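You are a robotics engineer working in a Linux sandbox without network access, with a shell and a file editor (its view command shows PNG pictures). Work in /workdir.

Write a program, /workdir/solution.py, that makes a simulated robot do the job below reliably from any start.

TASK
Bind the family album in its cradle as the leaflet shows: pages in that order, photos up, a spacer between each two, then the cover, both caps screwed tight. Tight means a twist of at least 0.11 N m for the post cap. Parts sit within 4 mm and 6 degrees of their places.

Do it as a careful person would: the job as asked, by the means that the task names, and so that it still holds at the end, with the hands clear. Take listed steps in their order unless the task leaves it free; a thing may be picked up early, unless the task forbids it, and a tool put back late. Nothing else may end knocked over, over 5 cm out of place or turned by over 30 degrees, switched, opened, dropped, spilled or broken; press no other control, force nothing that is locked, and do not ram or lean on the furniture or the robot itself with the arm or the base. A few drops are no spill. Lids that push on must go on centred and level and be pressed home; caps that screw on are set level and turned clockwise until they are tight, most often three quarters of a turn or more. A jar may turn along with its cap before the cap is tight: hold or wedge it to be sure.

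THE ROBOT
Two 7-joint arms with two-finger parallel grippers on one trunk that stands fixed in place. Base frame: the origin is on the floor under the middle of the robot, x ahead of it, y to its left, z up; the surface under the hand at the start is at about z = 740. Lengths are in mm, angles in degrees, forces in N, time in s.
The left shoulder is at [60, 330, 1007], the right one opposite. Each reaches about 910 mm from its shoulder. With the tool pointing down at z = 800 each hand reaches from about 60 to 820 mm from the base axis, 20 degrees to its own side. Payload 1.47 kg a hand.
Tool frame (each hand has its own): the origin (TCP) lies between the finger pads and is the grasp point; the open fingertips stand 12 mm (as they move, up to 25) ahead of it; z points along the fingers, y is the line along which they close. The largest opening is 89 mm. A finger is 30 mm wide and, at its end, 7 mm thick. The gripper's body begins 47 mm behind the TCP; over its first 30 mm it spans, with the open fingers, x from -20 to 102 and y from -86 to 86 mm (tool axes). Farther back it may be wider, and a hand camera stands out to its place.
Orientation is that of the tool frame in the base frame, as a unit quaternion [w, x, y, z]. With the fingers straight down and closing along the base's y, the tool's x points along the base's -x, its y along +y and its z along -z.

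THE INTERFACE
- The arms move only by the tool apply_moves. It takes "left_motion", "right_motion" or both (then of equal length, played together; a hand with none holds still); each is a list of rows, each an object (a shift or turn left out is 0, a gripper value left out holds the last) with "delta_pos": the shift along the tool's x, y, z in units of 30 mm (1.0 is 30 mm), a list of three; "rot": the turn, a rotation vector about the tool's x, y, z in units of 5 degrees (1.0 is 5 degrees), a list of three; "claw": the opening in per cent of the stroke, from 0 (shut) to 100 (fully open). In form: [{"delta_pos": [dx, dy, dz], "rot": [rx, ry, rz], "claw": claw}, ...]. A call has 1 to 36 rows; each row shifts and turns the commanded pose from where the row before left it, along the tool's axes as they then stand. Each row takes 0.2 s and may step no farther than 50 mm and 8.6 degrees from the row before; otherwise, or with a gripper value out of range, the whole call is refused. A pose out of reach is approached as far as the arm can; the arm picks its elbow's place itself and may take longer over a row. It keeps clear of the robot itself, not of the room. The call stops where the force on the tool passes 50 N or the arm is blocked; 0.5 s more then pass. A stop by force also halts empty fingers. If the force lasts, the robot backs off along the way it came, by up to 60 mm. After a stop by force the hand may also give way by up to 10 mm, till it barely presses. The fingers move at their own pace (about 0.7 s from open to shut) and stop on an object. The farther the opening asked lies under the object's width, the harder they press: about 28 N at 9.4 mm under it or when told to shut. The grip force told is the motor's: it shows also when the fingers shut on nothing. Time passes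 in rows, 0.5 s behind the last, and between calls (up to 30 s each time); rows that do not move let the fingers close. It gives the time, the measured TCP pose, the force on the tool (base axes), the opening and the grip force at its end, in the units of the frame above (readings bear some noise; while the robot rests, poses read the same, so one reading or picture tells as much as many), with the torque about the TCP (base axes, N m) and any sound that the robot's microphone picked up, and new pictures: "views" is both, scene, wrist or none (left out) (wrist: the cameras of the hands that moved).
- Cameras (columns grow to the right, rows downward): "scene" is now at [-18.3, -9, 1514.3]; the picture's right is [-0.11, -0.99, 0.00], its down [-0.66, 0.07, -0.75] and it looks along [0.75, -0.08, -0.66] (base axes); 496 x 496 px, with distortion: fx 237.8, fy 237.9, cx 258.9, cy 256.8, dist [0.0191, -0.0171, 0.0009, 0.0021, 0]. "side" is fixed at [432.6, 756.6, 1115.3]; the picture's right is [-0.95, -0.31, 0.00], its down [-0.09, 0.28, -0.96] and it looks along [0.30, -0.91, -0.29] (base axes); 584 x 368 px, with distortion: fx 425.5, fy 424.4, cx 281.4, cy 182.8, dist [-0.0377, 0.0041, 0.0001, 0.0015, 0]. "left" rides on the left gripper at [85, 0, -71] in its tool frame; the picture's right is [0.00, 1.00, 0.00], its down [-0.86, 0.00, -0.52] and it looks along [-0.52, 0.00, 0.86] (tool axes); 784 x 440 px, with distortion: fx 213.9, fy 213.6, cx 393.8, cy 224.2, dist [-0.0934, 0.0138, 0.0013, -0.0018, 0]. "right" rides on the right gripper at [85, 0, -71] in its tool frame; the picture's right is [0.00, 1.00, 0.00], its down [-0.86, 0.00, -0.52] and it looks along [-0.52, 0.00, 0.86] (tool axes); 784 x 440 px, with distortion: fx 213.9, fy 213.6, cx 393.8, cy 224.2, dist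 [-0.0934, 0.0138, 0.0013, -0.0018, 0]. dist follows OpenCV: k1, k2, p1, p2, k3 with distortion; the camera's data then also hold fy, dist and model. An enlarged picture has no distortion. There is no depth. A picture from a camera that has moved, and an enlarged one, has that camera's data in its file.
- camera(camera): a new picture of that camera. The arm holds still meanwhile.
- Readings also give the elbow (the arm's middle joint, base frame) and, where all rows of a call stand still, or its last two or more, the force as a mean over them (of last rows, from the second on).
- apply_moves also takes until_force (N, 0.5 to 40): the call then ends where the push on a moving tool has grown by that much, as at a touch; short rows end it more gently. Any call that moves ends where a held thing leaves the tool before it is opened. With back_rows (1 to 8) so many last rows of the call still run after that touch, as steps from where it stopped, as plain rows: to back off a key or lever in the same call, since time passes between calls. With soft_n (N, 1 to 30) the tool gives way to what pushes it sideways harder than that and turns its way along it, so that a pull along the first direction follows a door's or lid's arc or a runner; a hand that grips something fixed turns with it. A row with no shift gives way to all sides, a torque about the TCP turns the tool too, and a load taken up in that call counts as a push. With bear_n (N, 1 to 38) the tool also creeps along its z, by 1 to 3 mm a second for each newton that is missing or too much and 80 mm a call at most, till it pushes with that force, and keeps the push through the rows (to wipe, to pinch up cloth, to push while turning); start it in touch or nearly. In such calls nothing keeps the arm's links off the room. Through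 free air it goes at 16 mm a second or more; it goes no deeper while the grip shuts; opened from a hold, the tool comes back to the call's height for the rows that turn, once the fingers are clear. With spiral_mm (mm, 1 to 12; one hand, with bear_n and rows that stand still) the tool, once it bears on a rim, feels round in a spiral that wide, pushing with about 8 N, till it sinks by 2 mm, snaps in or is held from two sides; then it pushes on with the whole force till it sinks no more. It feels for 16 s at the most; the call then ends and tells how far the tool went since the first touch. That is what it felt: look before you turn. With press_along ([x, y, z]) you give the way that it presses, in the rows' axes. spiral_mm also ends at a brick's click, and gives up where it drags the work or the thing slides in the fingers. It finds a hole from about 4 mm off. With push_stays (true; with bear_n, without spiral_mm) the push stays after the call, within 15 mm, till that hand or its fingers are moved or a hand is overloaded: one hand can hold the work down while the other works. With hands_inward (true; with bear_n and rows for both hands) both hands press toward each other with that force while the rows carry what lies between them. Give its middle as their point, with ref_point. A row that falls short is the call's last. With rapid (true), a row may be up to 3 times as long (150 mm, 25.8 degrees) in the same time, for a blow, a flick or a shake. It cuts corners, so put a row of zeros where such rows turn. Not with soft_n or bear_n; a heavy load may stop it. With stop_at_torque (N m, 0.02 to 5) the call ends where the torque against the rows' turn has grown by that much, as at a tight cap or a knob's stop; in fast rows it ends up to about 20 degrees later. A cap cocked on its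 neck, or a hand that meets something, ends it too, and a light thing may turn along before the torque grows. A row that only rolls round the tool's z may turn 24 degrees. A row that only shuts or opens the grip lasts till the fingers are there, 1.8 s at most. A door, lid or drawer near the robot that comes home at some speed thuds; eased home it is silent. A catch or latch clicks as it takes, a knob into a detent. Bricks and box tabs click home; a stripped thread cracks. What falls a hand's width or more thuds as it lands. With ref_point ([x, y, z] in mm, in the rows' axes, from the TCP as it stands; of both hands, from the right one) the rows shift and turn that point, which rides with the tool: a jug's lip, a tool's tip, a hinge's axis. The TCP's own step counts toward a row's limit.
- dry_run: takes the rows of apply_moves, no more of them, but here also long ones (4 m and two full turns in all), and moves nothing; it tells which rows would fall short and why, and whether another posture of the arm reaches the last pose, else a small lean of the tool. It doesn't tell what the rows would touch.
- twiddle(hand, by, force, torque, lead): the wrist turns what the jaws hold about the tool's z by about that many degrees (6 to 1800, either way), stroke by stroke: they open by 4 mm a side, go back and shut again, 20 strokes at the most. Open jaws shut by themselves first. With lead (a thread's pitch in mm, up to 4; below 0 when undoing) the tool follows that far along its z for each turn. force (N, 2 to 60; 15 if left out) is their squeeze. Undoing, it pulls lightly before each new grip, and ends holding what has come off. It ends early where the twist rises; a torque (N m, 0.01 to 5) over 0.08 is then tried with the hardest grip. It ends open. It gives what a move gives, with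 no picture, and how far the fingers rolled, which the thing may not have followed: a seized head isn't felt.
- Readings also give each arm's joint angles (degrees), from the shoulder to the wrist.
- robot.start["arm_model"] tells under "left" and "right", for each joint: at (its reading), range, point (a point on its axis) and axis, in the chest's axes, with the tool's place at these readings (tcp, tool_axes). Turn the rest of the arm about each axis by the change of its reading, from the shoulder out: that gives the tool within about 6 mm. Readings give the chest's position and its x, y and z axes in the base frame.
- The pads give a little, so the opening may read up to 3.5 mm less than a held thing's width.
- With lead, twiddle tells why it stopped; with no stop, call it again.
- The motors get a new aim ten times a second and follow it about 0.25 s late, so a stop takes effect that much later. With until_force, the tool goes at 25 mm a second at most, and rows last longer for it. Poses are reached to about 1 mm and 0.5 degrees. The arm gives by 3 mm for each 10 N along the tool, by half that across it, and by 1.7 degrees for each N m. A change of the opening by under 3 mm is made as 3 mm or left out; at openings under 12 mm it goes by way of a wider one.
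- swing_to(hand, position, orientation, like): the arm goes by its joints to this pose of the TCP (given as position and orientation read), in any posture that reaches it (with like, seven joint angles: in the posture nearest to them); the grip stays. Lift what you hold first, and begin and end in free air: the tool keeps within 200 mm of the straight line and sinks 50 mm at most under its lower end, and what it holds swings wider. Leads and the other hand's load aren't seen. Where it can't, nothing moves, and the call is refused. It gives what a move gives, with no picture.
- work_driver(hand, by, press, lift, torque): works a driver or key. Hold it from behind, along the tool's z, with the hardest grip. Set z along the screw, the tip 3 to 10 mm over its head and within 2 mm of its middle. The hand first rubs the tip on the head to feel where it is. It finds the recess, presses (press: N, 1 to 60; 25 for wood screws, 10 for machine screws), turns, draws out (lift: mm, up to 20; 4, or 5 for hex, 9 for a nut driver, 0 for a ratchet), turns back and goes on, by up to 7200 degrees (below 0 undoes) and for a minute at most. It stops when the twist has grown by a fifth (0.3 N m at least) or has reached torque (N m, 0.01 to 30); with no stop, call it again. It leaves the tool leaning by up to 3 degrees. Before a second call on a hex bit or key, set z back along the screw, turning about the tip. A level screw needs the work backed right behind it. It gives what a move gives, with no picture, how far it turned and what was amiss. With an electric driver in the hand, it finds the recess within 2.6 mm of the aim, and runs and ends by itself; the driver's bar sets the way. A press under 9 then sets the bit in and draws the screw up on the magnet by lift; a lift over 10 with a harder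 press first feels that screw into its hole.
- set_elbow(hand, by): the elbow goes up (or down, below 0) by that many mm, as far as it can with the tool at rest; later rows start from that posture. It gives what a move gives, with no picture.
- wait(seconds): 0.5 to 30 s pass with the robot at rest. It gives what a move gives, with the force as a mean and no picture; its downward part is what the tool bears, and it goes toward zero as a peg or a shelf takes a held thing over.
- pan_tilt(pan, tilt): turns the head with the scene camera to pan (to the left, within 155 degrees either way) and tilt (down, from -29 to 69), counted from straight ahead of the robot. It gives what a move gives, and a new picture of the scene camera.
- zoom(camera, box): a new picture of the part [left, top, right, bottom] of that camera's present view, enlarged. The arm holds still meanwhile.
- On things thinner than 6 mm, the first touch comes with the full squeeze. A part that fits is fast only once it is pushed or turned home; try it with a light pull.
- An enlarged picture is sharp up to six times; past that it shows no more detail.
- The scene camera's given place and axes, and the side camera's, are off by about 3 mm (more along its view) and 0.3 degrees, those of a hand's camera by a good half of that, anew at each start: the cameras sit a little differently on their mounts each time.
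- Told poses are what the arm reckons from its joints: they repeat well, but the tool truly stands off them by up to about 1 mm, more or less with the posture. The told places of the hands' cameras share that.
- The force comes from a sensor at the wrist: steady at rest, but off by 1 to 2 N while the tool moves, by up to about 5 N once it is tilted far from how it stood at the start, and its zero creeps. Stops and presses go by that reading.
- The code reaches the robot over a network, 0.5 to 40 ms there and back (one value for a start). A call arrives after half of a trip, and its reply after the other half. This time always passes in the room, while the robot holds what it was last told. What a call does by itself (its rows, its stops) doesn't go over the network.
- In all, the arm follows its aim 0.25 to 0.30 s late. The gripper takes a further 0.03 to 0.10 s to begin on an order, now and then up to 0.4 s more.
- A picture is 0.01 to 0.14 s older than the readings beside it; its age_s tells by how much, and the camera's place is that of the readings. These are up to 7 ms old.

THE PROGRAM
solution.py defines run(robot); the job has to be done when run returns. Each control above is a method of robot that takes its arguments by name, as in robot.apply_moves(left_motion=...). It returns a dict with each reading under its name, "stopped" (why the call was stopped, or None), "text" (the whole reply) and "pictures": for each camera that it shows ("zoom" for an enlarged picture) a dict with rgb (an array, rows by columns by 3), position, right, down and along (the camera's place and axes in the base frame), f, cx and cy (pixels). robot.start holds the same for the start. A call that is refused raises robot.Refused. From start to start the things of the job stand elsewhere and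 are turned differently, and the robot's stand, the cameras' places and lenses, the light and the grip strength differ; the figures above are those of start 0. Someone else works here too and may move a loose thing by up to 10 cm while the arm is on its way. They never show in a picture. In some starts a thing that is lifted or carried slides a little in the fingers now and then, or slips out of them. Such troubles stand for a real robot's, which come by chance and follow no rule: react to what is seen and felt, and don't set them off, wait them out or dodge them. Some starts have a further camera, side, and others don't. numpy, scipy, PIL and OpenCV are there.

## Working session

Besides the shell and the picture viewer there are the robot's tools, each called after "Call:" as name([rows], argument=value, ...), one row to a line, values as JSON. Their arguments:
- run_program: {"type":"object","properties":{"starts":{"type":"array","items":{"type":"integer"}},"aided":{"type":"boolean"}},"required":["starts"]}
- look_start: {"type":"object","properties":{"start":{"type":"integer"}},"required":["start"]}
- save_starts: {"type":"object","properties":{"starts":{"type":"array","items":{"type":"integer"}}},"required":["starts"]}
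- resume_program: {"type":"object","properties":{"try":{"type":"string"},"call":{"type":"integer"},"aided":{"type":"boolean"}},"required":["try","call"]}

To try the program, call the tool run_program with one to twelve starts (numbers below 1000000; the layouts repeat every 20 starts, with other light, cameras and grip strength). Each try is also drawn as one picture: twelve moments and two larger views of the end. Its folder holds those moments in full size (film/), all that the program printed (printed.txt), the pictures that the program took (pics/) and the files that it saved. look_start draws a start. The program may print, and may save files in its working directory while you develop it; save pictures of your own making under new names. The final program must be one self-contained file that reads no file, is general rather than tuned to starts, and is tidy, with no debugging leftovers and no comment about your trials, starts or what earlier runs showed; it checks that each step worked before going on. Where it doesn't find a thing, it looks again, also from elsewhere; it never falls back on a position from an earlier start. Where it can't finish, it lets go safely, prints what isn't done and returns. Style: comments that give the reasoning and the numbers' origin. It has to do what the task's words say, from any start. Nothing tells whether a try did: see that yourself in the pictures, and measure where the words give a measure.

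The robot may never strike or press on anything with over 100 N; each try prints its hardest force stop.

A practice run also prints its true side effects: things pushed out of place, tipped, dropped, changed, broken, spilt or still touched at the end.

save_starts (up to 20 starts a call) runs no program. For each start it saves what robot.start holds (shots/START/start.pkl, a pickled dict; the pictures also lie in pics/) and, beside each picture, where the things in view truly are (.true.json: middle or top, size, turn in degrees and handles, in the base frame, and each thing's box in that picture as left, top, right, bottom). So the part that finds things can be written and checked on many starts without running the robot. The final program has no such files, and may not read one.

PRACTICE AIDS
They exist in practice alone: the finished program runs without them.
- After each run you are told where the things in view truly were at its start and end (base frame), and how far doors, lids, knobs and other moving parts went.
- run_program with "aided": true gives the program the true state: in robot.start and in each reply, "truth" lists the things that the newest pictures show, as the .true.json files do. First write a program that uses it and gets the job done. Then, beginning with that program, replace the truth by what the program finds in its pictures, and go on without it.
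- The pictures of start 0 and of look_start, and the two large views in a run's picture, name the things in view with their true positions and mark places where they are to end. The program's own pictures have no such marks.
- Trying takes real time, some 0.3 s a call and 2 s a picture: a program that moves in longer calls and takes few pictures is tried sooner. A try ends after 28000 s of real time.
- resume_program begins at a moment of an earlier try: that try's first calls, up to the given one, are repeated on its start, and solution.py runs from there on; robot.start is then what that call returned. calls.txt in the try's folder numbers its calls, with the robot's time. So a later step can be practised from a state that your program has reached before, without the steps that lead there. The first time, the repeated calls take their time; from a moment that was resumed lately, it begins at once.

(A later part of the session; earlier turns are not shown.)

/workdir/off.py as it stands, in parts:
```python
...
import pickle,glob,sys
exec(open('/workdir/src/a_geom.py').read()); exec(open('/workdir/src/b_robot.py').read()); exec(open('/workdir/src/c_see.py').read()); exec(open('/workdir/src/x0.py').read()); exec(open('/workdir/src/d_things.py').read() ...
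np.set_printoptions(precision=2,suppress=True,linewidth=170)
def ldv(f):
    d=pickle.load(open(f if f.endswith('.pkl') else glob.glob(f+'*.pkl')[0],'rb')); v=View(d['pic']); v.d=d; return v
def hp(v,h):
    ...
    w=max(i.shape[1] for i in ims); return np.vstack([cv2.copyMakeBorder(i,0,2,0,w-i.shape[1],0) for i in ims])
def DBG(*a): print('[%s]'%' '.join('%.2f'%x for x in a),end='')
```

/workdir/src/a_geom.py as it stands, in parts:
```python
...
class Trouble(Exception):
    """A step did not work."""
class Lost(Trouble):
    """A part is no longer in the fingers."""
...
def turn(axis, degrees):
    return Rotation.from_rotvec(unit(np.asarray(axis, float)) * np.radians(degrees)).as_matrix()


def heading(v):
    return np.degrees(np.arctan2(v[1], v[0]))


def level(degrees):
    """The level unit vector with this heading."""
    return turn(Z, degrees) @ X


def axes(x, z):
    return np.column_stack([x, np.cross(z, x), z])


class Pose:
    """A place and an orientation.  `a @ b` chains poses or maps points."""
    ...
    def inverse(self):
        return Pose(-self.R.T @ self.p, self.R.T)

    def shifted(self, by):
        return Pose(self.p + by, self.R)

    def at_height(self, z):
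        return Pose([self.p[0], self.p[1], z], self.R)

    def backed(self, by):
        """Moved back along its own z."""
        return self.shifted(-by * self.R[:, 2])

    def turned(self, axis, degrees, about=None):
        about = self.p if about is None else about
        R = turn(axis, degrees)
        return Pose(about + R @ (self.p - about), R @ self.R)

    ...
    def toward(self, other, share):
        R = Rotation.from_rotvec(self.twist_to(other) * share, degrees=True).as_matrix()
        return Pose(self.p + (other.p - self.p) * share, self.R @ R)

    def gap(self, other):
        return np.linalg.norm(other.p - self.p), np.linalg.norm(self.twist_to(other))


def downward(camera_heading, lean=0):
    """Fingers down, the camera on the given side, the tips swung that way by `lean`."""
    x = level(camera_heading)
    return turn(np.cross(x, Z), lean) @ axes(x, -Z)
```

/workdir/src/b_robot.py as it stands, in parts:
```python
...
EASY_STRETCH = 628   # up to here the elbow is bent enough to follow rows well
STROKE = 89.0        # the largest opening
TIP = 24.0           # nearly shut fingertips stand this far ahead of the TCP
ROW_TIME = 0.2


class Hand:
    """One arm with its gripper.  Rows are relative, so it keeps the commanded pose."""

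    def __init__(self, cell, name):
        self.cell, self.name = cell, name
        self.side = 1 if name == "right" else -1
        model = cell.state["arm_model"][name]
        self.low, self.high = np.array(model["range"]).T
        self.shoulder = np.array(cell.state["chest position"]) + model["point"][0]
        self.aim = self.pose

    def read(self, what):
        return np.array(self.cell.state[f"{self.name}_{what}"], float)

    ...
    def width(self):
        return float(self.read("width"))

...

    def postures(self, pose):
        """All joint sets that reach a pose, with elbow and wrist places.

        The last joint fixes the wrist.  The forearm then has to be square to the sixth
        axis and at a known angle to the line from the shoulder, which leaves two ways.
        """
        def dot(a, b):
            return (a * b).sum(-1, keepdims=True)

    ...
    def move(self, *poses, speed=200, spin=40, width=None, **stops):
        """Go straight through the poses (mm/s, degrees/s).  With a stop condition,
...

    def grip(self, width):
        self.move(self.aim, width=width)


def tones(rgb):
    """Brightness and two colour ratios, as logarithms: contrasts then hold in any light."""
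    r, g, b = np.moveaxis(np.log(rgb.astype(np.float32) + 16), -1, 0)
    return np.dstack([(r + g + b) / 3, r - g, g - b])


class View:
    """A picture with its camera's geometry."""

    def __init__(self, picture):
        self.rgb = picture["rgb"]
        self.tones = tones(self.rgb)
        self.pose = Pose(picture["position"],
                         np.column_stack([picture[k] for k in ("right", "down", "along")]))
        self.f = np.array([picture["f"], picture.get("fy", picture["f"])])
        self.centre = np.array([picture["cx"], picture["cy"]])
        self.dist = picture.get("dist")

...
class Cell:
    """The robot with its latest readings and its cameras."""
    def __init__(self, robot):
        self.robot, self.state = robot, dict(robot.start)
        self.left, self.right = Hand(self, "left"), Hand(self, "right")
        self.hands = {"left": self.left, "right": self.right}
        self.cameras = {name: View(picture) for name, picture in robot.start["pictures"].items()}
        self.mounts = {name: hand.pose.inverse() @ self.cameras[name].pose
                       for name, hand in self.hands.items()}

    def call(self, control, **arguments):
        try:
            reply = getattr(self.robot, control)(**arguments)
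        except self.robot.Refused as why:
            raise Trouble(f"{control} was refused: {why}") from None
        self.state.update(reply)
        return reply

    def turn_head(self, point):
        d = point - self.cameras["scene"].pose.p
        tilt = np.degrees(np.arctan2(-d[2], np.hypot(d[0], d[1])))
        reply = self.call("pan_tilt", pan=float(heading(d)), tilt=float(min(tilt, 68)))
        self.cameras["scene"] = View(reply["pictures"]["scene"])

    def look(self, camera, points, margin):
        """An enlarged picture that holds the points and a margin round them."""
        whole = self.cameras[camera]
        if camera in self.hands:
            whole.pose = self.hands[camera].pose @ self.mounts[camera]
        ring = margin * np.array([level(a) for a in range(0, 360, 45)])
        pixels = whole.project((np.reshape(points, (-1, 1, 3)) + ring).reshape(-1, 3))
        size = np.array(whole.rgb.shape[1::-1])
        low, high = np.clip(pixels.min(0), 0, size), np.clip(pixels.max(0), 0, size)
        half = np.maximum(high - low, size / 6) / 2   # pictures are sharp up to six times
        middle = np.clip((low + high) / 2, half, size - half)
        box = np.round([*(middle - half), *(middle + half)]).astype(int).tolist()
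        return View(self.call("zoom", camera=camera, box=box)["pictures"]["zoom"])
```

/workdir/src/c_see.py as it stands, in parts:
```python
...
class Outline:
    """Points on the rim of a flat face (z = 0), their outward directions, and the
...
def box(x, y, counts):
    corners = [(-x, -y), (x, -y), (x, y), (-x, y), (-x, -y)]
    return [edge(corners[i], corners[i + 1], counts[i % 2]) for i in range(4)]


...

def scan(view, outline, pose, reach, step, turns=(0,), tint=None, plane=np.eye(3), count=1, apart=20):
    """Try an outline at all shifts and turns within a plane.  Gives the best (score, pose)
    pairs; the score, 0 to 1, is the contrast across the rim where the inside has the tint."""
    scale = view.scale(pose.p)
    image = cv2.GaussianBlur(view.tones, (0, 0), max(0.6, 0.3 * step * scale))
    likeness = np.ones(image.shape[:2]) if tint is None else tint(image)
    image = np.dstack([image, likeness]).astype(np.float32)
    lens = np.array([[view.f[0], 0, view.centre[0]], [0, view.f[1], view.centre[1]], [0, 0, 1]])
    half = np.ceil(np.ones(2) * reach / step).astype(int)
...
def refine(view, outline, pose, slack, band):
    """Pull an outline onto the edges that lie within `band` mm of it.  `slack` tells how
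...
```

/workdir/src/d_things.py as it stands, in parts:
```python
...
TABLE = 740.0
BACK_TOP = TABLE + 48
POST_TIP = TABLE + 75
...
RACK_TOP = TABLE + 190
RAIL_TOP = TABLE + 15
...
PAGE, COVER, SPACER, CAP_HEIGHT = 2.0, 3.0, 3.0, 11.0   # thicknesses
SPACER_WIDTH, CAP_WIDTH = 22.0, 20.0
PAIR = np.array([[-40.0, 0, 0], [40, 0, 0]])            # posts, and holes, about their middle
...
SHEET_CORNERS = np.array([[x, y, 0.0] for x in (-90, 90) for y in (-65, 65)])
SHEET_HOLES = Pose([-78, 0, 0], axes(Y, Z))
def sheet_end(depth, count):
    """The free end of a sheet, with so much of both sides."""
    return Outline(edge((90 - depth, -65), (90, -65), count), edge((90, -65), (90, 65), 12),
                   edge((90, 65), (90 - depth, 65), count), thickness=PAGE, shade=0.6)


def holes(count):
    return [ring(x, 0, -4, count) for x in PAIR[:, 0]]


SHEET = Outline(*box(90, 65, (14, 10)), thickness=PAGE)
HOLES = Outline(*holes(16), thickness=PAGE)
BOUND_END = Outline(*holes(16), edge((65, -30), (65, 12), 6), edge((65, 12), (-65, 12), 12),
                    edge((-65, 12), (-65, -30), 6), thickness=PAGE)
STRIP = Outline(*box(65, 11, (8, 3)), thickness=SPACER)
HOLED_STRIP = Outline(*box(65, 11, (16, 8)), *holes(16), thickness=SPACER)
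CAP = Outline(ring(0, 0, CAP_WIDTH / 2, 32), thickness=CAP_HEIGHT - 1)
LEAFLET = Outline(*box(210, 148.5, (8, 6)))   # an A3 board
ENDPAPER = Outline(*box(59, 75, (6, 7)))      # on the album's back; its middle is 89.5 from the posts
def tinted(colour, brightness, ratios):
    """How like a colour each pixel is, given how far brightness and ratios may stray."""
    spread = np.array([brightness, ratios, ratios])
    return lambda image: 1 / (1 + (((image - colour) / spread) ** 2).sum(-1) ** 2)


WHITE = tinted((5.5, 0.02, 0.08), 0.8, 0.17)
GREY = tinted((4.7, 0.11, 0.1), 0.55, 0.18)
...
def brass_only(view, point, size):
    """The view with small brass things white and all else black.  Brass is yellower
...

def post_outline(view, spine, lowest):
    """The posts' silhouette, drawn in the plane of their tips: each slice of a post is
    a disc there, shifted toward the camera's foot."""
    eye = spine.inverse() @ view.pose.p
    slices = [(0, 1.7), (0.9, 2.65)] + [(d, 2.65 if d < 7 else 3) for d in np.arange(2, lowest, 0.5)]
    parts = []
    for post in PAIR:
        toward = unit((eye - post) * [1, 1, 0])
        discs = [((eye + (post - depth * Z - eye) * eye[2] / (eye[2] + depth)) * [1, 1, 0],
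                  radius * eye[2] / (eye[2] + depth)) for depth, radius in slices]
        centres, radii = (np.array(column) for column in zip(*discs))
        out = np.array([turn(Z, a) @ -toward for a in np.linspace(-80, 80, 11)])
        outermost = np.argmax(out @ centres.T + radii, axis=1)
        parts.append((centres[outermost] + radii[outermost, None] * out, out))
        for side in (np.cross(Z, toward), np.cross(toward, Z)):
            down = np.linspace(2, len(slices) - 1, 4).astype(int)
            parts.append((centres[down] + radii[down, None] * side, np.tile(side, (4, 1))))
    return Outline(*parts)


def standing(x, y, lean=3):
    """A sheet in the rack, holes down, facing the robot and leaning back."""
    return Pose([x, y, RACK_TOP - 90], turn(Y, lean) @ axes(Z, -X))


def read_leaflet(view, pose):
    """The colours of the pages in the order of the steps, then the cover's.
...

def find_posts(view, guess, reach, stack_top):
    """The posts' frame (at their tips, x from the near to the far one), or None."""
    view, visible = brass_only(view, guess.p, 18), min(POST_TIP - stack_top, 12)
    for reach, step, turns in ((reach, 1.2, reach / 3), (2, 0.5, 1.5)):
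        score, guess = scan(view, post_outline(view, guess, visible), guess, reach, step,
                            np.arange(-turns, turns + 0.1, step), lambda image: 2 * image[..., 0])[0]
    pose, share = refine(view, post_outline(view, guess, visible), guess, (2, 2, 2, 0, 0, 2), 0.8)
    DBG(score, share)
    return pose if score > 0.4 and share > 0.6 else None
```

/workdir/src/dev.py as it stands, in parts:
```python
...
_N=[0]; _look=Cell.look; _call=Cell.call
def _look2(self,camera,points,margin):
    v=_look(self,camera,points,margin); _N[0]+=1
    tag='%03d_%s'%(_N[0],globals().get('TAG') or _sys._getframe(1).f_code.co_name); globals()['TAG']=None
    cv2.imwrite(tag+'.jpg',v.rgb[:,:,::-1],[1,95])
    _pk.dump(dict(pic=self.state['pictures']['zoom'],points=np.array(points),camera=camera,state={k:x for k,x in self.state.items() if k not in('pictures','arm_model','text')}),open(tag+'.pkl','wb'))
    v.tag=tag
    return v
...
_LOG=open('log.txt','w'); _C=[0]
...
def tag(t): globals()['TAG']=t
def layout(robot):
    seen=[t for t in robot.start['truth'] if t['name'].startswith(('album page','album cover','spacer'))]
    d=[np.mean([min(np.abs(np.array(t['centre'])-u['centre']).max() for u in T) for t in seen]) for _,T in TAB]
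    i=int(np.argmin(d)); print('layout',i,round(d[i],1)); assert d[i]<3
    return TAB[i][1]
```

View /workdir/v/a.png

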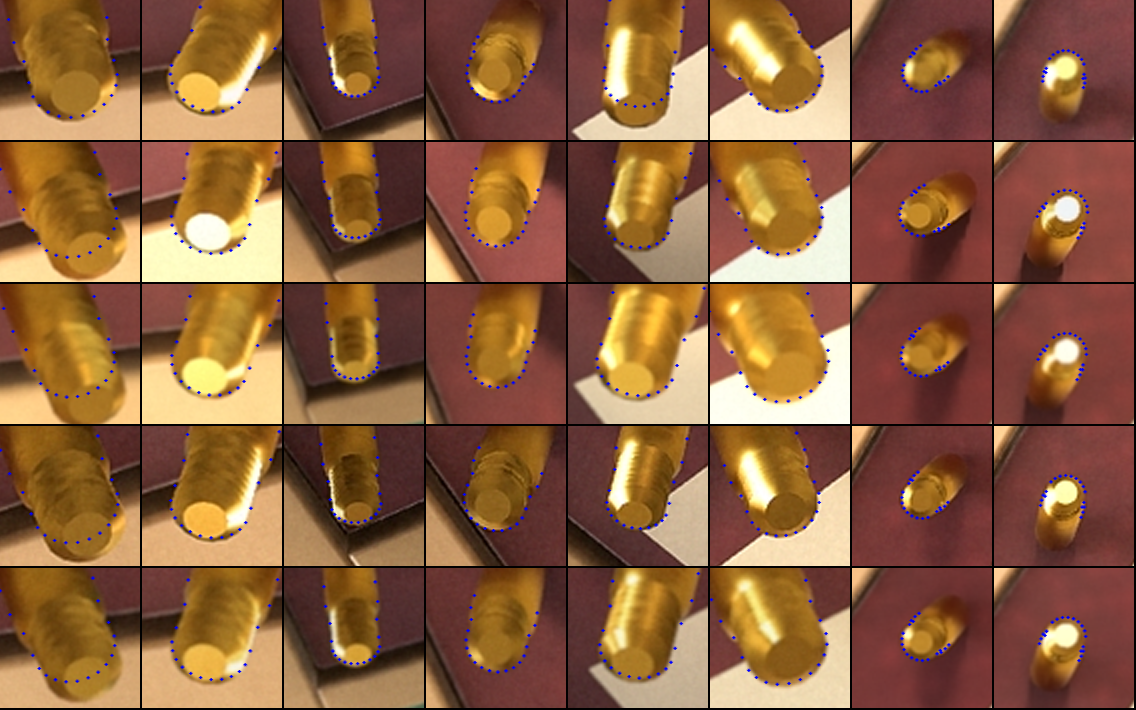

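```bash
cd /workdir; python - <<'E'
s=open('src/b_robot.py').read()
s=s.replace('''    def __init__(self, picture):
        self.rgb = picture["rgb"]''','''    def __init__(self, picture, camera):
        self.rgb, self.camera = picture["rgb"], camera''')
s=s.replace('''{name: View(picture) for name, picture in robot.start["pictures"].items()}''','''{name: View(shot, name) for name, shot in robot.start["pictures"].items()}''')
s=s.replace('View(reply["pictures"]["scene"])','View(reply["pictures"]["scene"], "scene")')
s=s.replace('''        return View(self.call("zoom", camera=camera, box=box)["pictures"]["zoom"])
''','''        view = View(self.call("zoom", camera=camera, box=box)["pictures"]["zoom"], camera)
        if camera in self.hands:
            hand = self.hands[camera]
            view.pose = view.pose.shifted(hand.pose.R @ hand.mount_error)
        return view
''')
s=s.replace('''        self.aim = self.pose

    def read''','''        self.aim = self.pose
        self.mount_error = np.zeros(3)   # of its camera, in the tool's axes

    def read''')
s=s.replace('''    def postures(self''','''    def least_lean(self, *pose_makers):
        """The least lean with which all these poses (functions of it) are in easy reach."""
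        leans = range(0, 37, 2)
        stretch = [max(self.stretch(make(lean)) for make in pose_makers) for lean in leans]
        return leans[np.argmin(np.maximum(stretch, EASY_STRETCH))]

    def azimuth(self, point):
        return heading(point - self.shoulder)

    def postures(self''')
s=s.replace('''    def grip(self, width):
        self.move(self.aim, width=width)
''','''    def grip(self, width):
        self.move(self.aim, width=width)

    def rise(self, z):
        """Go up to a height, and in toward the shoulder where the reach asks for it."""
        goal = self.aim.at_height(max(z, self.aim.p[2]))
        for _ in range(30):
            if self.stretch(goal) > EASY_STRETCH:
                goal = goal.shifted(-10 * level(self.azimuth(goal.p)))
        self.move(goal)
''')
s=s.replace('''class Hand:''','''LENS = np.array([85.0, 0, -71])   # a hand's camera in the tool frame; it looks 31 degrees inward


class Hand:''').replace('''ROW_TIME = 0.2


LENS''','''ROW_TIME = 0.2
LENS''')
open('src/b_robot.py','w').write(s)
s=open('off.py').read().replace("View(d['pic'])","View(d['pic'],d['camera'])\n    if 'pose' in d: v.pose=Pose(*d['pose'])\n    pass").replace("exec(open('/workdir/src/x0.py').read());","exec(open('/workdir/src/x0.py').read().replace('TABLE=740.','').replace('def plan_pick','def old_plan').replace('def observer','def old_obs'));")
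open('off.py','w').write(s)
s=open('src/dev.py').read().replace("camera=camera,state","pose=(v.pose.p,v.pose.R),camera=camera,state")
s=s[:s.index('def layout')]+'''def DBG(*a):
    f=_sys._getframe(1)
    _LOG.write('   #%d %s: %s\\n'%(_N[0],f.f_code.co_name,' '.join('%.2f'%x if isinstance(x,(float,np.floating)) else ('p%s r%s'%(x.p,Rotation.from_matrix(x.R).as_rotvec(degrees=True).round(1)) if isinstance(x,Pose) else str(x)) for x in a))); _LOG.flush()
'''
open('src/dev.py','w').write(s)

s=open('src/d_things.py').read()
s=s.replace('def post_outline(view, spine, lowest):','def post_outline(view, spine, posts, lowest):').replace('    for post in PAIR:\n        toward','    for post in posts:\n        toward')
s=s.replace('''LEAFLET = ''','''TRAY = Outline(*box(100, 100, (8, 8)), thickness=15)
LEAFLET = ''')
s=s[:s.index('def find_posts')]+'''def find_posts(view, guess, reach, stack_top, posts=PAIR):
    """The posts' frame (at their tips, x from the near to the far one), or None.
    A single post tells neither the turn nor the depth."""
    view, visible = brass_only(view, guess.p, 18), min(POST_TIP - stack_top, 12)
    both = len(posts) - 1
    for reach, step, turns in ((reach, 1.2, both * reach / 3), (2, 0.5, both * 1.5)):
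        score, guess = scan(view, post_outline(view, guess, posts, visible), guess, reach, step,
                            spread(turns, step), lambda image: 2 * image[..., 0])[0]
    pose, share = refine(view, post_outline(view, guess, posts, visible), guess,
                         (2, 2, 2 * both, 0, 0, 2 * both), 0.8)
    DBG(score, share, pose)
    return pose if score > 0.4 and share > 0.6 else None


def locate(view, outline, guess, reach, turns, step, slack, tint=None, plane=np.eye(3), least=0.5):
    """The pose of a thing within `reach` mm and `turns` degrees of a guess, or None."""
    size = np.linalg.norm(outline.rim, axis=1).max()
    score, pose = scan(view, outline, guess, reach, step, spread(turns, np.degrees(step / size)),
                       tint, plane)[0]
    pose, share = refine(view, outline, pose, slack, 1.5 * step)
    DBG(_sys._getframe(1).f_code.co_name, score, share, pose, 'moved', guess.inverse() @ pose)
    return pose if score > least and share > 0.6 else None
'''
open('src/d_things.py','w').write(s)
s=open('src/c_see.py').read()
s=s.replace('def scan(','''def spread(most, step):
    count = np.ceil(most / step)
    return np.arange(-count, count + 1) * step


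def scan(''')
open('src/c_see.py','w').write(s)
E
cat > src/e_job.py <<'E'


# ---------------------------------------------------------------- holds

LAY_TILT = 9   # free end up, so that the lower finger (12.5 thick) clears the stack

# The left hand holds a sheet by its near edge, on the bare part beside the small photo.
# Its tip lies deep enough for the sheet to balance on that finger and on its bound end.
SIDE_GRIP = Pose([45, -31, 0], turn(Z, -12) @ axes(-X, Y)).backed(TIP)
HANDOVER = Pose([513, -20, TABLE + 295], axes(Z, Y))   # upright between the arms, over all else
CARRY_HEIGHT = RACK_TOP + 15


def top_grip(slant):
    """The right hand's hold on a sheet's free end: 20 mm deep, beside the photos."""
    return Pose([70 + slant ** 2 / 125, -25, 0], turn(Z, -slant) @ axes(Y, -X)).backed(TIP)


def lowest(tool, grip):
    return (tool @ grip.inverse() @ SHEET_CORNERS)[:, 2].min()


def plan_draw(hand, sheet):
    """How to draw a sheet: the hold, and the tool's poses at the grip, out of the slot
    and over the rack.  Where the arm is too short to lift it straight up, the hold
    slants, the sheet is tipped forward, and it turns in its plane as it rises."""
    plans = []
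    for tip, slant in itertools.product((0, 1.5, 3), (0, 12, -12, 25, -25)):
        grip = top_grip(slant)
        tipped = sheet.turned(sheet.R[:, 1], -tip, sheet @ [-90, 0, 0])
        up, across, normal = tipped.R.T
        hold = tipped @ grip
        free = hold.shifted(34 * up)   # the slots are 26 deep
        for swing, shift in itertools.product((0, 30, -30, 60, -60, 80, -80), (0, 50, -50, 100, -100)):
            out = free.turned(normal, -swing).shifted(shift * across)
            out = out.shifted((CARRY_HEIGHT - lowest(out, grip)) / up[2] * up)
            path = [free.toward(out, share) for share in np.linspace(0, 1, 7)]
            if (abs(slant + swing) > 95 or out.p[2] < RACK_TOP + 70
                    or min(lowest(pose, grip) for pose in path) < TABLE + 41):
                continue
            strain = max(hand.stretch(pose) for pose in path + [hold]) - EASY_STRETCH + 8
            cost = 3 * max(strain, 0) + 3 * tip + abs(slant) / 3 + abs(swing) / 8 + abs(shift) / 25
            plans.append((cost, grip, hold, free, out))
    return min(plans, key=lambda plan: plan[0])[1:]


def eye_at(point, R):
    """The tool pose that puts its camera at a point."""
    return Pose(point - R @ LENS, R)


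def overhead(hand, point, height):
    """The tool pose from which its camera looks straight down on a point."""
    return eye_at(point + height * Z, downward(hand.azimuth(point), 31))


def pinch(point, camera_heading, lean, ahead=0):
    """Fingers down with their lowest corner at the point's height, and the middle of
    their 32 mm wide ends `ahead` of it."""
    middle = point + ahead * level(camera_heading) + 15 * np.sin(np.radians(lean)) * Z
    return Pose(middle, downward(camera_heading, lean)).backed(TIP)


def upright(pose, z):
    return Pose([*pose.p[:2], z], turn(Z, heading(pose.R[:, 0])))


class Sheet:
    def __init__(self, name, colour, thickness):
        self.name, self.thickness = name, thickness
        self.tint = tinted(colour, 0.7, 0.22)
        self.near_tint = tinted(colour, 1.0, 0.3)   # a hand's camera has a cast of its own
        self.pose = None                            # in the rack


# ---------------------------------------------------------------- the job

class Job:
    def __init__(self, robot):
        self.cell = Cell(robot)
        self.left, self.right = self.cell.left, self.cell.right
        self.sheets = []          # those still in the rack
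        self.spine = None         # the posts' frame
        self.stack_top = BACK_TOP
        self.supplies = None      # where the spacers were last seen

    # ------------------------------------------------------------ finding

    def park(self, hand):
        """Out to the side, where the arm is in the way of neither the other nor the head."""
        rest = Pose([330, -480 * hand.side, TABLE + 360], downward(0))
        if hand.aim.gap(rest)[0] > 5:
            hand.rise(TABLE + 320)
            hand.swing(rest)

    def overviews(self):
        """Pictures of the whole table, each from another place."""
        table = [[400, -520, TABLE], [400, 540, TABLE], [1100, -400, TABLE + 270], [1100, 400, TABLE + 270]]
        self.park(self.left)
        self.park(self.right)
        for aside in (0, 200):
            self.cell.turn_head(np.array([650, aside, TABLE + 60]))
            yield self.cell.look("scene", table, aside)
        for hand in (self.right, self.left):
            hand.swing(Pose([400, -150 * hand.side, TABLE + 400], downward(0, 55)))
            yield self.cell.look(hand.name, table, 0)
            self.park(hand)

    def seek(self, what, finder):
        for view in self.overviews():
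            found = finder(view)
            if found is not None:
                return found
        raise Trouble(f"{what} cannot be seen")

    def see_leaflet(self, view):
        guess = Pose([900, 0, TABLE + 131], turn(Y, 30) @ axes(-Y, -X))   # it leans back by 30 degrees
        score, pose = scan(view, LEAFLET, guess, 320, 8, spread(36, 3), WHITE)[0]
        view = self.cell.look(view.camera, pose @ LEAFLET.rim, 30)
        pose, share = refine(view, LEAFLET, pose, (8, 8, 8, 2, 1, 3), 10)
        DBG(score, share)
        return read_leaflet(view, pose) if score > 0.65 and share > 0.6 else None

    def see_endpaper(self, view):
        return locate(view, ENDPAPER, Pose([620, 0, BACK_TOP]), 320, 30, 4, (5, 5, 0, 0, 0, 4), WHITE, least=0.65)

    def see_rack(self, view):
        """The clearest sheet gives the rack's line; each one is then sought along it."""
        outline = sheet_end(28, 4)
        score, first = max((scan(view, outline, standing(580, -280), 280, 4, spread(40, 4), sheet.tint)[0]
                            for sheet in self.sheets), key=lambda found: found[0])
        line = turn(Z, heading(first.R[:, 1]) - 90)
        view = self.cell.look(view.camera, [first @ [90, 0, 0] + x * line[:, 0] for x in (-130, 130)], 90)
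        found = [scan(view, outline, first, (200, 14), 2, spread(4, 2), sheet.tint, line)[0]
                 for sheet in self.sheets]
        DBG(score, [round(f[0], 2) for f in found])
        if found[0][0] < 0.45:
            return None
        for sheet, (score, pose) in zip(self.sheets, found):
            sheet.pose = pose if score > 0.45 else None
        return True

    def see_spacer(self, view):
        score, pose = scan(view, STRIP, Pose([620, 300, RAIL_TOP + SPACER]), 280, 3, spread(90, 4), GREY)[0]
        DBG(score, pose)
        return pose.p if score > 0.4 else None

    def calibrate(self, hand, paper):
        """A hand's camera sits up to 4 mm off its told place.  Seen at three rolls of
        the wrist, the endpaper seems to circle by that error; its height gives the rest."""
        def pose(lean, roll=0):
            return Pose(paper.p, downward(hand.azimuth(paper.p), lean) @ turn(Z, roll)).backed(65)

        lean = hand.least_lean(pose)
        hand.move(pose(lean).at_height(TABLE + 280).shifted([-80, 0, 0]), width=STROKE)
        rows, seen = [[0, 0, 10, 0, 0, 0]], [[10 * BACK_TOP]]
        for roll in (0, 75, -75):
            hand.move(pose(lean, roll))
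            view = self.cell.look(hand.name, paper @ ENDPAPER.rim, 20)
            found = locate(view, ENDPAPER, paper, 18, 2, 2, (5, 5, 5, 0, 0, 3), WHITE)
            if found is None:
                raise Trouble("the album has moved")
            rows.append(np.hstack([np.eye(3), -hand.pose.R]))
            seen.append(found.p)
        solution, misfit = np.linalg.lstsq(np.vstack(rows), np.concatenate(seen), rcond=None)[:2]
        DBG(solution, np.vstack(rows) @ solution - np.concatenate(seen))
        if misfit[0] > 4:
            raise Trouble("the album has moved")
        hand.mount_error += solution[3:]
        hand.move(pose(lean))
        self.park(hand)
        return upright(Pose(solution[:3], found.R), BACK_TOP)

    def get_ready(self):
        colours = self.seek("the leaflet", self.see_leaflet)
        self.sheets = [Sheet(f"page {i + 1}", colour, PAGE) for i, colour in enumerate(colours[:4])]
        self.sheets.append(Sheet("the cover", colours[4], COVER))
        paper = self.seek("the album's back", self.see_endpaper)
        for hand in (self.left, self.right):
            paper = self.calibrate(hand, paper)
        self.spine = paper @ Pose([0, 89.5, POST_TIP - BACK_TOP])

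    # ------------------------------------------------------------ sheets

    def draw_sheet(self, sheet):
        """Take a sheet out of the rack with the right hand; gives the hold."""
        hand = self.right
        if sheet.pose is None:
            self.seek(sheet.name, self.see_rack)
        grip, hold, _, _ = plan_draw(hand, sheet.pose)
        # From 35 mm before the sheet the camera sees its face, and so its lean.
        lookout = (sheet.pose @ grip).shifted(75 * Z + 35 * sheet.pose.R[:, 2]).turned(sheet.pose.R[:, 1], -15)
        self.park(hand)
        hand.swing(lookout.shifted([-50, 0, 50]))
        hand.move(lookout, width=18)
        view = self.cell.look("right", sheet.pose @ SHEET_CORNERS, 35)
        guess, sheet.pose = sheet.pose, None
        score, guess = scan(view, sheet_end(60, 5), guess, 20, 1.5, spread(4, 1), sheet.near_tint)[0]
        pose, share = refine(view, sheet_end(130, 12), guess, (1.5, 4, 6, 3, 4, 0), 3)
        DBG(score, share, pose @ [90, 0, 0], np.degrees(np.arcsin(pose.R[2, 2])))
        if score < 0.42 or share < 0.6:
            raise Trouble(f"{sheet.name} is not where it was seen")
        pose = pose.shifted((RACK_TOP - (pose @ [90, 0, 0])[2]) * Z - sheet.thickness / 2 * pose.R[:, 2])
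        grip, hold, free, out = plan_draw(hand, pose)
        # The sheets lean back, so the gap behind may be the narrower: keep 2 mm forward.
        astride = Pose((pose @ grip).p + 2 * pose.R[:, 2], hold.R)
        hand.move(astride.shifted(32 * pose.R[:, 0]), speed=100)
        if hand.move(astride, until_force=5):
            raise Trouble(f"the fingers met something beside {sheet.name}")
        hand.move(hold, speed=30, width=8)
        hand.grip(0)
        self.check_hold(hand, sheet.thickness, sheet.name)
        hand.move(free, speed=50)
        hand.move(out, speed=100, spin=30)
        path = [out.toward(HANDOVER @ grip, share) for share in np.linspace(0.1, 1, 10)]
        hand.move(*[pose.shifted((CARRY_HEIGHT - lowest(pose, grip)) * Z) for pose in path])
        self.check_hold(hand, sheet.thickness, sheet.name)
        return grip

    def check_hold(self, hand, width, name):
        # The pads give, so the opening may read less than a thick thing's width.
        if not max(width / 2, width - 4) < hand.width < width + 2:
            raise Lost(f"{name} is not in the {hand.name} hand")

    def pass_sheet(self, sheet, grip):
        """From the right hand to the left; gives the holes' frame in the left hand."""
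        left, right = self.left, self.right
        pose = right.pose @ grip.inverse()
        self.park(left)
        left.swing((pose @ SIDE_GRIP).backed(75).shifted(180 * Y))
        view = self.cell.look("left", pose @ SHEET_CORNERS, 40)
        pose = locate(view, SHEET, pose, 36, 20, 3, (5, 5, 1, 0, 0, 4), sheet.near_tint, pose.R, 0.4)
        if pose is None:
            raise Trouble(f"{sheet.name} cannot be seen in the right hand")
        take = pose.backed(sheet.thickness / 2) @ SIDE_GRIP
        left.move(take.backed(75), width=30)
        left.move(take, speed=80)
        left.grip(0)
        self.check_hold(left, sheet.thickness, sheet.name)
        held = left.pose.inverse() @ pose @ SHEET_HOLES
        right.grip(30)
        right.move(right.aim.backed(40), right.aim.backed(40).shifted([-40, -170, -30]))
        return held

    def lay_sheet(self, sheet, held):
        left, right = self.left, self.right

        def holes_at(z, aside=0):
            """The tool pose with the sheet's underside this high at the holes."""
            place = self.spine.at_height(z + sheet.thickness) @ Pose([0, aside, 0], turn(X, -LAY_TILT))
            return place @ held.inverse()

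        def see_holes(view, reach, turns):
            guess = left.pose @ held
            found = locate(view, BOUND_END, guess, reach, turns, 1.5, (3, 3, 3, 0, 0, 3), sheet.near_tint, guess.R, 0.4)
            if found is None:
                raise Trouble(f"the holes of {sheet.name} cannot be seen")
            found, share = refine(view, HOLES, found, (1, 1, 2, 0, 0, 1), 1)
            DBG(share, guess.inverse() @ found)
            return left.pose.inverse() @ found

        beside = holes_at(POST_TIP + 25, -32)
        left.move(beside.at_height(TABLE + 270))
        left.move(beside)
        lookout = overhead(right, self.spine @ [0, -5, 0], 210)
        right.move(lookout.shifted(60 * Z), lookout, width=STROKE)
        view = self.cell.look("right", [self.spine @ PAIR, left.pose @ held @ PAIR], 25)
        spine = find_posts(view, self.spine.at_height(POST_TIP), 15, self.stack_top)
        if spine is None:
            raise Trouble("the posts cannot be seen")
        self.spine = spine
        held = see_holes(view, 30, 14)
        for _ in range(4):
            left.move(holes_at(POST_TIP + 10), holes_at(POST_TIP + 4), speed=60)
            held = see_holes(self.cell.look("right", self.spine @ PAIR, 20), 12, 6)
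            off = (left.pose @ held @ PAIR - self.spine @ PAIR)[:, :2]
            DBG(off.ravel())
            if np.abs(off).max() < 1.2:
                break
        else:
            raise Trouble(f"{sheet.name} does not stay over the posts")
        left.move(holes_at(self.stack_top + 2), speed=15)
        tag('down'); self.cell.look("right", self.spine @ PAIR, 20)
        left.grip(sheet.thickness + 3.5)
        tag('open'); self.cell.look("right", self.spine @ PAIR, 20)
        # Slide out under the free end: drawn back, the finger would let the sheet tip off a post.
        bound = left.pose @ held
        out = left.aim.shifted(-72 * bound.R[:, 1]).turned(bound.R[:, 0], 2, bound.p)
        left.move(out, speed=60)
        left.move(out.backed(70), out.backed(70).shifted([0, 60, 120]))
        view = self.cell.look("right", self.spine @ PAIR, 40)
        self.stack_top += sheet.thickness
        spine = find_posts(view, self.spine.at_height(POST_TIP), 8, self.stack_top)
        lying = locate(view, BOUND_END, self.spine.at_height(self.stack_top), 6, 3, 1, (2, 2, 0, 0, 0, 2), sheet.near_tint)
        right.rise(TABLE + 300)

    def add_sheet(self):
        sheet = self.sheets[0]
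        held = self.pass_sheet(sheet, self.draw_sheet(sheet))
        self.lay_sheet(sheet, held)
        self.sheets.pop(0)

    # ------------------------------------------------------------ spacers

    def add_spacer(self):
        hand = self.left
        self.park(self.right)
        if self.supplies is None:
            self.supplies = self.seek("a spacer", self.see_spacer)
        self.park(hand)
        hand.move(overhead(hand, self.supplies, 260), width=36)
        view = self.cell.look("left", self.supplies, 150)
        strip = locate(view, STRIP, Pose(self.supplies), 140, 90, 3, (3, 3, 0, 0, 0, 3), GREY)
        if strip is None:
            raise Trouble("no spacer can be seen")
        along = (heading(strip.R[:, 0]) + 90) % 180 - 90
        strip = Pose(strip.p, turn(Z, along))

        def grasp(lean):
            return pinch(strip.p - (SPACER + 3.5 + lean / 6) * Z, heading(strip.R[:, 0]), lean)

        lean = hand.least_lean(grasp, lambda lean: pinch(self.spine.p + 15 * Z, heading(self.spine.R[:, 0]), lean))
        hand.move(grasp(lean).shifted([-20, 0, 45]))
        view = self.cell.look("left", strip @ STRIP.rim, 20)
        strip = locate(view, HOLED_STRIP, strip, 12, 4, 1.5, (3, 3, 2, 0, 0, 3), GREY)
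        if strip is None:
            raise Trouble("the spacer has moved")
        strip = strip.at_height(RAIL_TOP + SPACER)
        hand.move(grasp(lean).shifted(14 * Z), speed=80)
        if hand.move(grasp(lean), until_force=4):
            raise Trouble("the fingers met something beside the spacer")
        hand.grip(0)
        self.check_hold(hand, SPACER_WIDTH, "the spacer")
        held = hand.pose.inverse() @ strip

        def strip_at(z, x=0, y=0):
            return self.spine.at_height(z + SPACER) @ Pose([x, y, 0]) @ held.inverse()

        def see_strip(reach):
            guess = hand.pose @ held
            view = self.cell.look("left", guess @ STRIP.rim, 12)
            found = locate(view, HOLED_STRIP, guess, (reach, 2), 0, 1, (3, 1, 3, 0, 4, 1), GREY, guess.R, 0.35)
            if found is None:
                raise Trouble("the spacer cannot be seen in the hand")
            return hand.pose.inverse() @ found

        hand.move(hand.aim.shifted(25 * Z), speed=60)
        hand.rise(POST_TIP + 60)
        hand.move(strip_at(POST_TIP + 30, -60, 24))
        self.check_hold(hand, SPACER_WIDTH, "the spacer")
        spine = find_posts(self.cell.look("left", self.spine @ PAIR, 18), self.spine.at_height(POST_TIP), 12, self.stack_top)
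        if spine is None:
            raise Trouble("the posts cannot be seen")
        self.spine = spine
        held = see_strip(10)
        for _ in range(4):
            hand.move(strip_at(POST_TIP + 12), strip_at(POST_TIP + 5), speed=80)
            held = see_strip(5)
            off = (hand.pose @ held @ PAIR - self.spine @ PAIR)[:, :2]
            DBG(off.ravel())
            if np.abs(off).max() < 1.2:
                break
        goal = strip_at(self.stack_top + 4.5 + lean / 6)
        touched = hand.move(goal, speed=15, until_force=3)
        DBG(touched, hand.pose.p - goal.p)
        hand.grip(SPACER_WIDTH + 5)
        hand.move(hand.aim.shifted(30 * Z), speed=80)
        self.stack_top += SPACER
        hand.move(strip_at(POST_TIP + 30, -60, 10), width=60)
        view = self.cell.look("left", self.spine @ STRIP.rim, 12)
        spine = find_posts(view, self.spine.at_height(POST_TIP), 8, self.stack_top)
        lying = locate(view, STRIP, self.spine.at_height(self.stack_top), 6, 3, 1, (2, 2, 2, 0, 0, 2), GREY)


def run(robot):
    job = Job(robot)
    job.get_ready()
    for i in range(5):
        if 0 < i < 4:
            job.add_spacer()
        job.add_sheet()
    job.park(job.left)
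    job.park(job.right)
E
cat > mk.sh <<'E'
cat src/a_geom.py src/b_robot.py src/c_see.py src/d_things.py src/e_job.py src/dev.py $@ > solution.py; python -m pyflakes solution.py 2>/dev/null; python -c "import ast;ast.parse(open('solution.py').read())"
E
sh mk.sh
```

```text
(no output)
```

Call:
run_program(starts=[0], aided=true)

```text
start 0: the program crashed; ended at 45 s after 26 calls; force stops 0; side effects: none; picture: runs/014_start0/film.png
truly, at the start (base frame, mm): album page middle [642.0, -303.0, 840.0], turned -7.0 degrees; spacer strip middle [722.0, 285.0, 756.0], turned -90.0 degrees; album page middle [725.0, -312.0, 840.0], turned -7.0 degrees; spacer strip middle [722.0, 230.0, 756.0], turned -90.0 degrees; album page middle [600.0, -298.0, 840.0], turned -7.0 degrees; spacer strip middle [722.0, 175.0, 756.0], turned -90.0 degrees; album page middle [685.0, -307.0, 840.0], turned -7.0 degrees; album cover middle [761.0, -316.0, 840.0], turned 173.0 degrees; post cap middle [621.0, 265.0, 750.0], turned 124.0 degrees; post cap middle [632.0, 195.0, 750.0], turned 90.0 degrees; page rack middle [678.0, -307.0, 758.0], turned -97.0 degrees; album back middle [710.0, -30.0, 800.0], turned -90.0 degrees; binding cradle middle [710.0, -30.0, 765.0], turned -90.0 degrees; binding tray middle [700.0, 230.0, 747.0], turned -90.0 degrees
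truly, at the end (base frame, mm): album page middle [642.0, -303.0, 840.0], turned -7.0 degrees; spacer strip middle [722.0, 285.0, 756.0], turned -90.0 degrees; album page middle [725.0, -312.0, 840.0], turned -7.0 degrees; spacer strip middle [722.0, 230.0, 756.0], turned -90.0 degrees; album page middle [600.0, -298.0, 840.0], turned -7.0 degrees; spacer strip middle [722.0, 175.0, 756.0], turned -90.0 degrees; album page middle [685.0, -307.0, 840.0], turned -7.0 degrees; album cover middle [761.0, -316.0, 840.0], turned 173.0 degrees; post cap middle [621.0, 265.0, 750.0], turned 124.0 degrees; post cap middle [632.0, 195.0, 750.0], turned 90.0 degrees; album back middle [710.0, -30.0, 800.0], turned -90.0 degrees; binding cradle middle [710.0, -30.0, 765.0], turned -90.0 degrees; page rack middle [678.0, -307.0, 758.0], turned -97.0 degrees; binding tray middle [700.0, 230.0, 747.0], turned -90.0 degrees; album leaflet middle [1003.0, -6.0, 873.0], turned -107.0 degrees
Traceback (most recent call last):
  File "solution.py", line 957, in run
    job.get_ready()
    ~~~~~~~~~~~~~^^
  File "solution.py", line 760, in get_ready
    paper = self.calibrate(hand, paper)
  File "solution.py", line 748, in calibrate
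    raise Trouble("the album has moved")
<run_path>.Trouble: the album has moved
```

```bash
cd /workdir; ls; ls runs; wc -l src/*.py; cat runs/014_start0/log.txt | head -100
```

```text
aik.py
an1.py
an2.py
e1.py
e2.py
e3.py
e4.py
e5.py
e6.py
kin.py
mk.sh
mktab.py
mont.py
off.py
pics
rect.py
runs
shots
solution.py
src
start0
summ.py
t1.py
t2.py
t3.py
t4.py
tile.py
v
xbase.py
002_start0
003_start0
004_start0
005_start2
006_start2
007_start2
008_start2
009_start0
010_start0
011_start0
013_start20
013_start22
013_start24
013_start25
013_start28
013_start32
013_start33
013_start36
014_start0
   97 src/a_geom.py
  229 src/b_robot.py
  117 src/c_see.py
  137 src/d_things.py
   30 src/dev.py
  383 src/e_job.py
    1 src/tab.py
   37 src/x0.py
   81 src/x1.py
   43 src/x2.py
 1155 total
1 t1 l rise:249<park:673 p[455.3, 81.5, 1060.3] q[29, -2, 3, 104, 0, 78, -148] F[-0.4, -0.5, 0.0] T[0.06, -0.06, 0.0] w88.8 g0   
2 t4 l swing:202<park:674 p[329.5, 479.7, 1100.1] q[-29, -32, 0, 124, 0, 88, -29] F[-0.5, -0.3, 0.2] T[0.04, -0.07, 0.01] w88.8 g0 like[-31, -32, 2, 124, 1, 88, -30]  
3 t5 r rise:249<park:673 p[480.6, -411.6, 1059.3] q[-58, -14, 42, 112, 9, 78, 161] F[-0.2, -0.1, -0.3] T[-0.01, -0.02, 0.0] w88.8 g0   
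4 t9 r swing:202<park:674 p[329.9, -479.5, 1100.1] q[-29, -33, 0, 125, 0, 88, -29] F[-0.3, 0.2, 0.1] T[-0.03, -0.04, -0.01] w88.8 g0 like[-31, -32, 2, 124, 1, 88, -30]  
   #2 see_leaflet: 0.83 0.96
   #3 locate: see_endpaper 0.88 1.00 p[717.95 -36.46 788.  ] r[0.  0.  0.1] moved p[ 97.95 -36.46   0.  ] r[0.  0.  0.1]
10 t15 l calibrate:735<get_ready:760 p[626.6, -29.5, 1019.8] q[10, 35, 35, 69, -23, 71, 14] F[-0.4, -0.2, 0.6] T[0.03, -0.05, 0.02] w88.8 g0   
11 t17 l calibrate:738<get_ready:760 p[705.6, -29.2, 851.2] q[14, 58, 30, 58, -29, 59, 12] F[-0.4, -0.1, -0.1] T[0.02, -0.05, 0.01] w88.8 g0   
   #4 locate: calibrate 0.86 1.00 p[712.79 -40.01 790.16] r[ 0.  0. -0.] moved p[-5.17 -3.54  2.16] r[ 0.   0.  -0.1]
13 t20 l calibrate:738<get_ready:760 p[706.3, -29.2, 851.0] q[10, 60, 39, 57, -38, 62, -60] F[-0.7, -0.3, 0.4] T[0.04, -0.09, 0.02] w88.8 g0   
   #5 locate: calibrate 0.77 0.77 p[709.62 -41.32 792.24] r[ 0.   0.  -0.2] moved p[-8.34 -4.84  4.24] r[ 0.   0.  -0.3]
15 t24 l calibrate:738<get_ready:760 p[705.8, -29.4, 851.5] q[19, 56, 18, 58, -18, 57, 83] F[-0.6, -0.1, 0.4] T[0.03, -0.06, 0.01] w88.8 g0   
   #6 locate: calibrate 0.85 1.00 p[711.78 -38.34 790.52] r[ 0.   0.  -0.2] moved p[-6.17 -1.87  2.52] r[ 0.   0.  -0.3]
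   #6 calibrate: [711.03 -39.77 788.    -1.95   0.16   2.83] [ 0.   -0.54 -0.27  1.01  0.57 -0.08 -1.34 -0.03  0.36  0.33]
17 t27 l calibrate:750<get_ready:760 p[706.5, -28.9, 850.5] q[14, 58, 29, 57, -28, 59, 12] F[-0.2, -0.4, 0.8] T[0.07, -0.02, 0.0] w88.8 g0   
18 t29 l rise:249<park:673 p[653.5, -0.5, 1058.9] q[10, 38, 35, 57, -23, 79, 10] F[-0.6, -0.2, 0.8] T[0.05, -0.06, 0.01] w88.8 g0   
19 t31 l swing:202<park:674 p[329.2, 479.8, 1098.5] q[-30, -33, 0, 125, 0, 88, -29] F[-0.4, 0.1, 0.3] T[-0.01, -0.05, 0.0] w88.8 g0 like[-31, -32, 2, 124, 1, 88, -30]  
20 t35 r calibrate:735<get_ready:760 p[627.1, -42.4, 1020.8] q[6, 34, 32, 68, -18, 80, 12] F[0.0, -0.1, -0.1] T[0.0, 0.0, -0.01] w88.8 g0   
21 t38 r calibrate:738<get_ready:760 p[706.4, -41.6, 853.3] q[10, 56, 28, 56, -25, 68, 10] F[0.0, 0.0, 0.0] T[0.0, 0.0, 0.0] w88.8 g0   
   #7 locate: calibrate 0.72 1.00 p[712.51 -39.5  785.97] r[ 0.   0.  -0.2] moved p[ 1.48  0.28 -2.03] r[0.  0.  0.1]
23 t40 r calibrate:738<get_ready:760 p[706.1, -41.6, 853.0] q[17, 54, 14, 57, -13, 66, 80] F[-0.1, -0.2, 0.0] T[0.03, -0.02, 0.0] w88.8 g0   
   #8 locate: calibrate 0.91 1.00 p[713.67 -41.   787.23] r[ 0.   0.  -0.1] moved p[ 2.65 -1.22 -0.77] r[0.  0.  0.1]
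25 t45 r calibrate:738<get_ready:760 p[705.9, -41.3, 852.9] q[5, 59, 39, 56, -35, 71, -61] F[-0.6, 0.1, -0.2] T[-0.02, -0.07, -0.01] w88.8 g0   
   #9 locate: calibrate 0.71 1.00 p[710.01 -40.46 788.79] r[ 0.   0.  -0.2] moved p[-1.01 -0.7   0.79] r[ 0.  0. -0.]
   #9 calibrate: [711.83 -41.25 788.    -1.07   1.49  -0.71] [-0.   -0.26  0.06  1.4   0.03 -0.12  0.19  0.23  0.06 -1.59]
```

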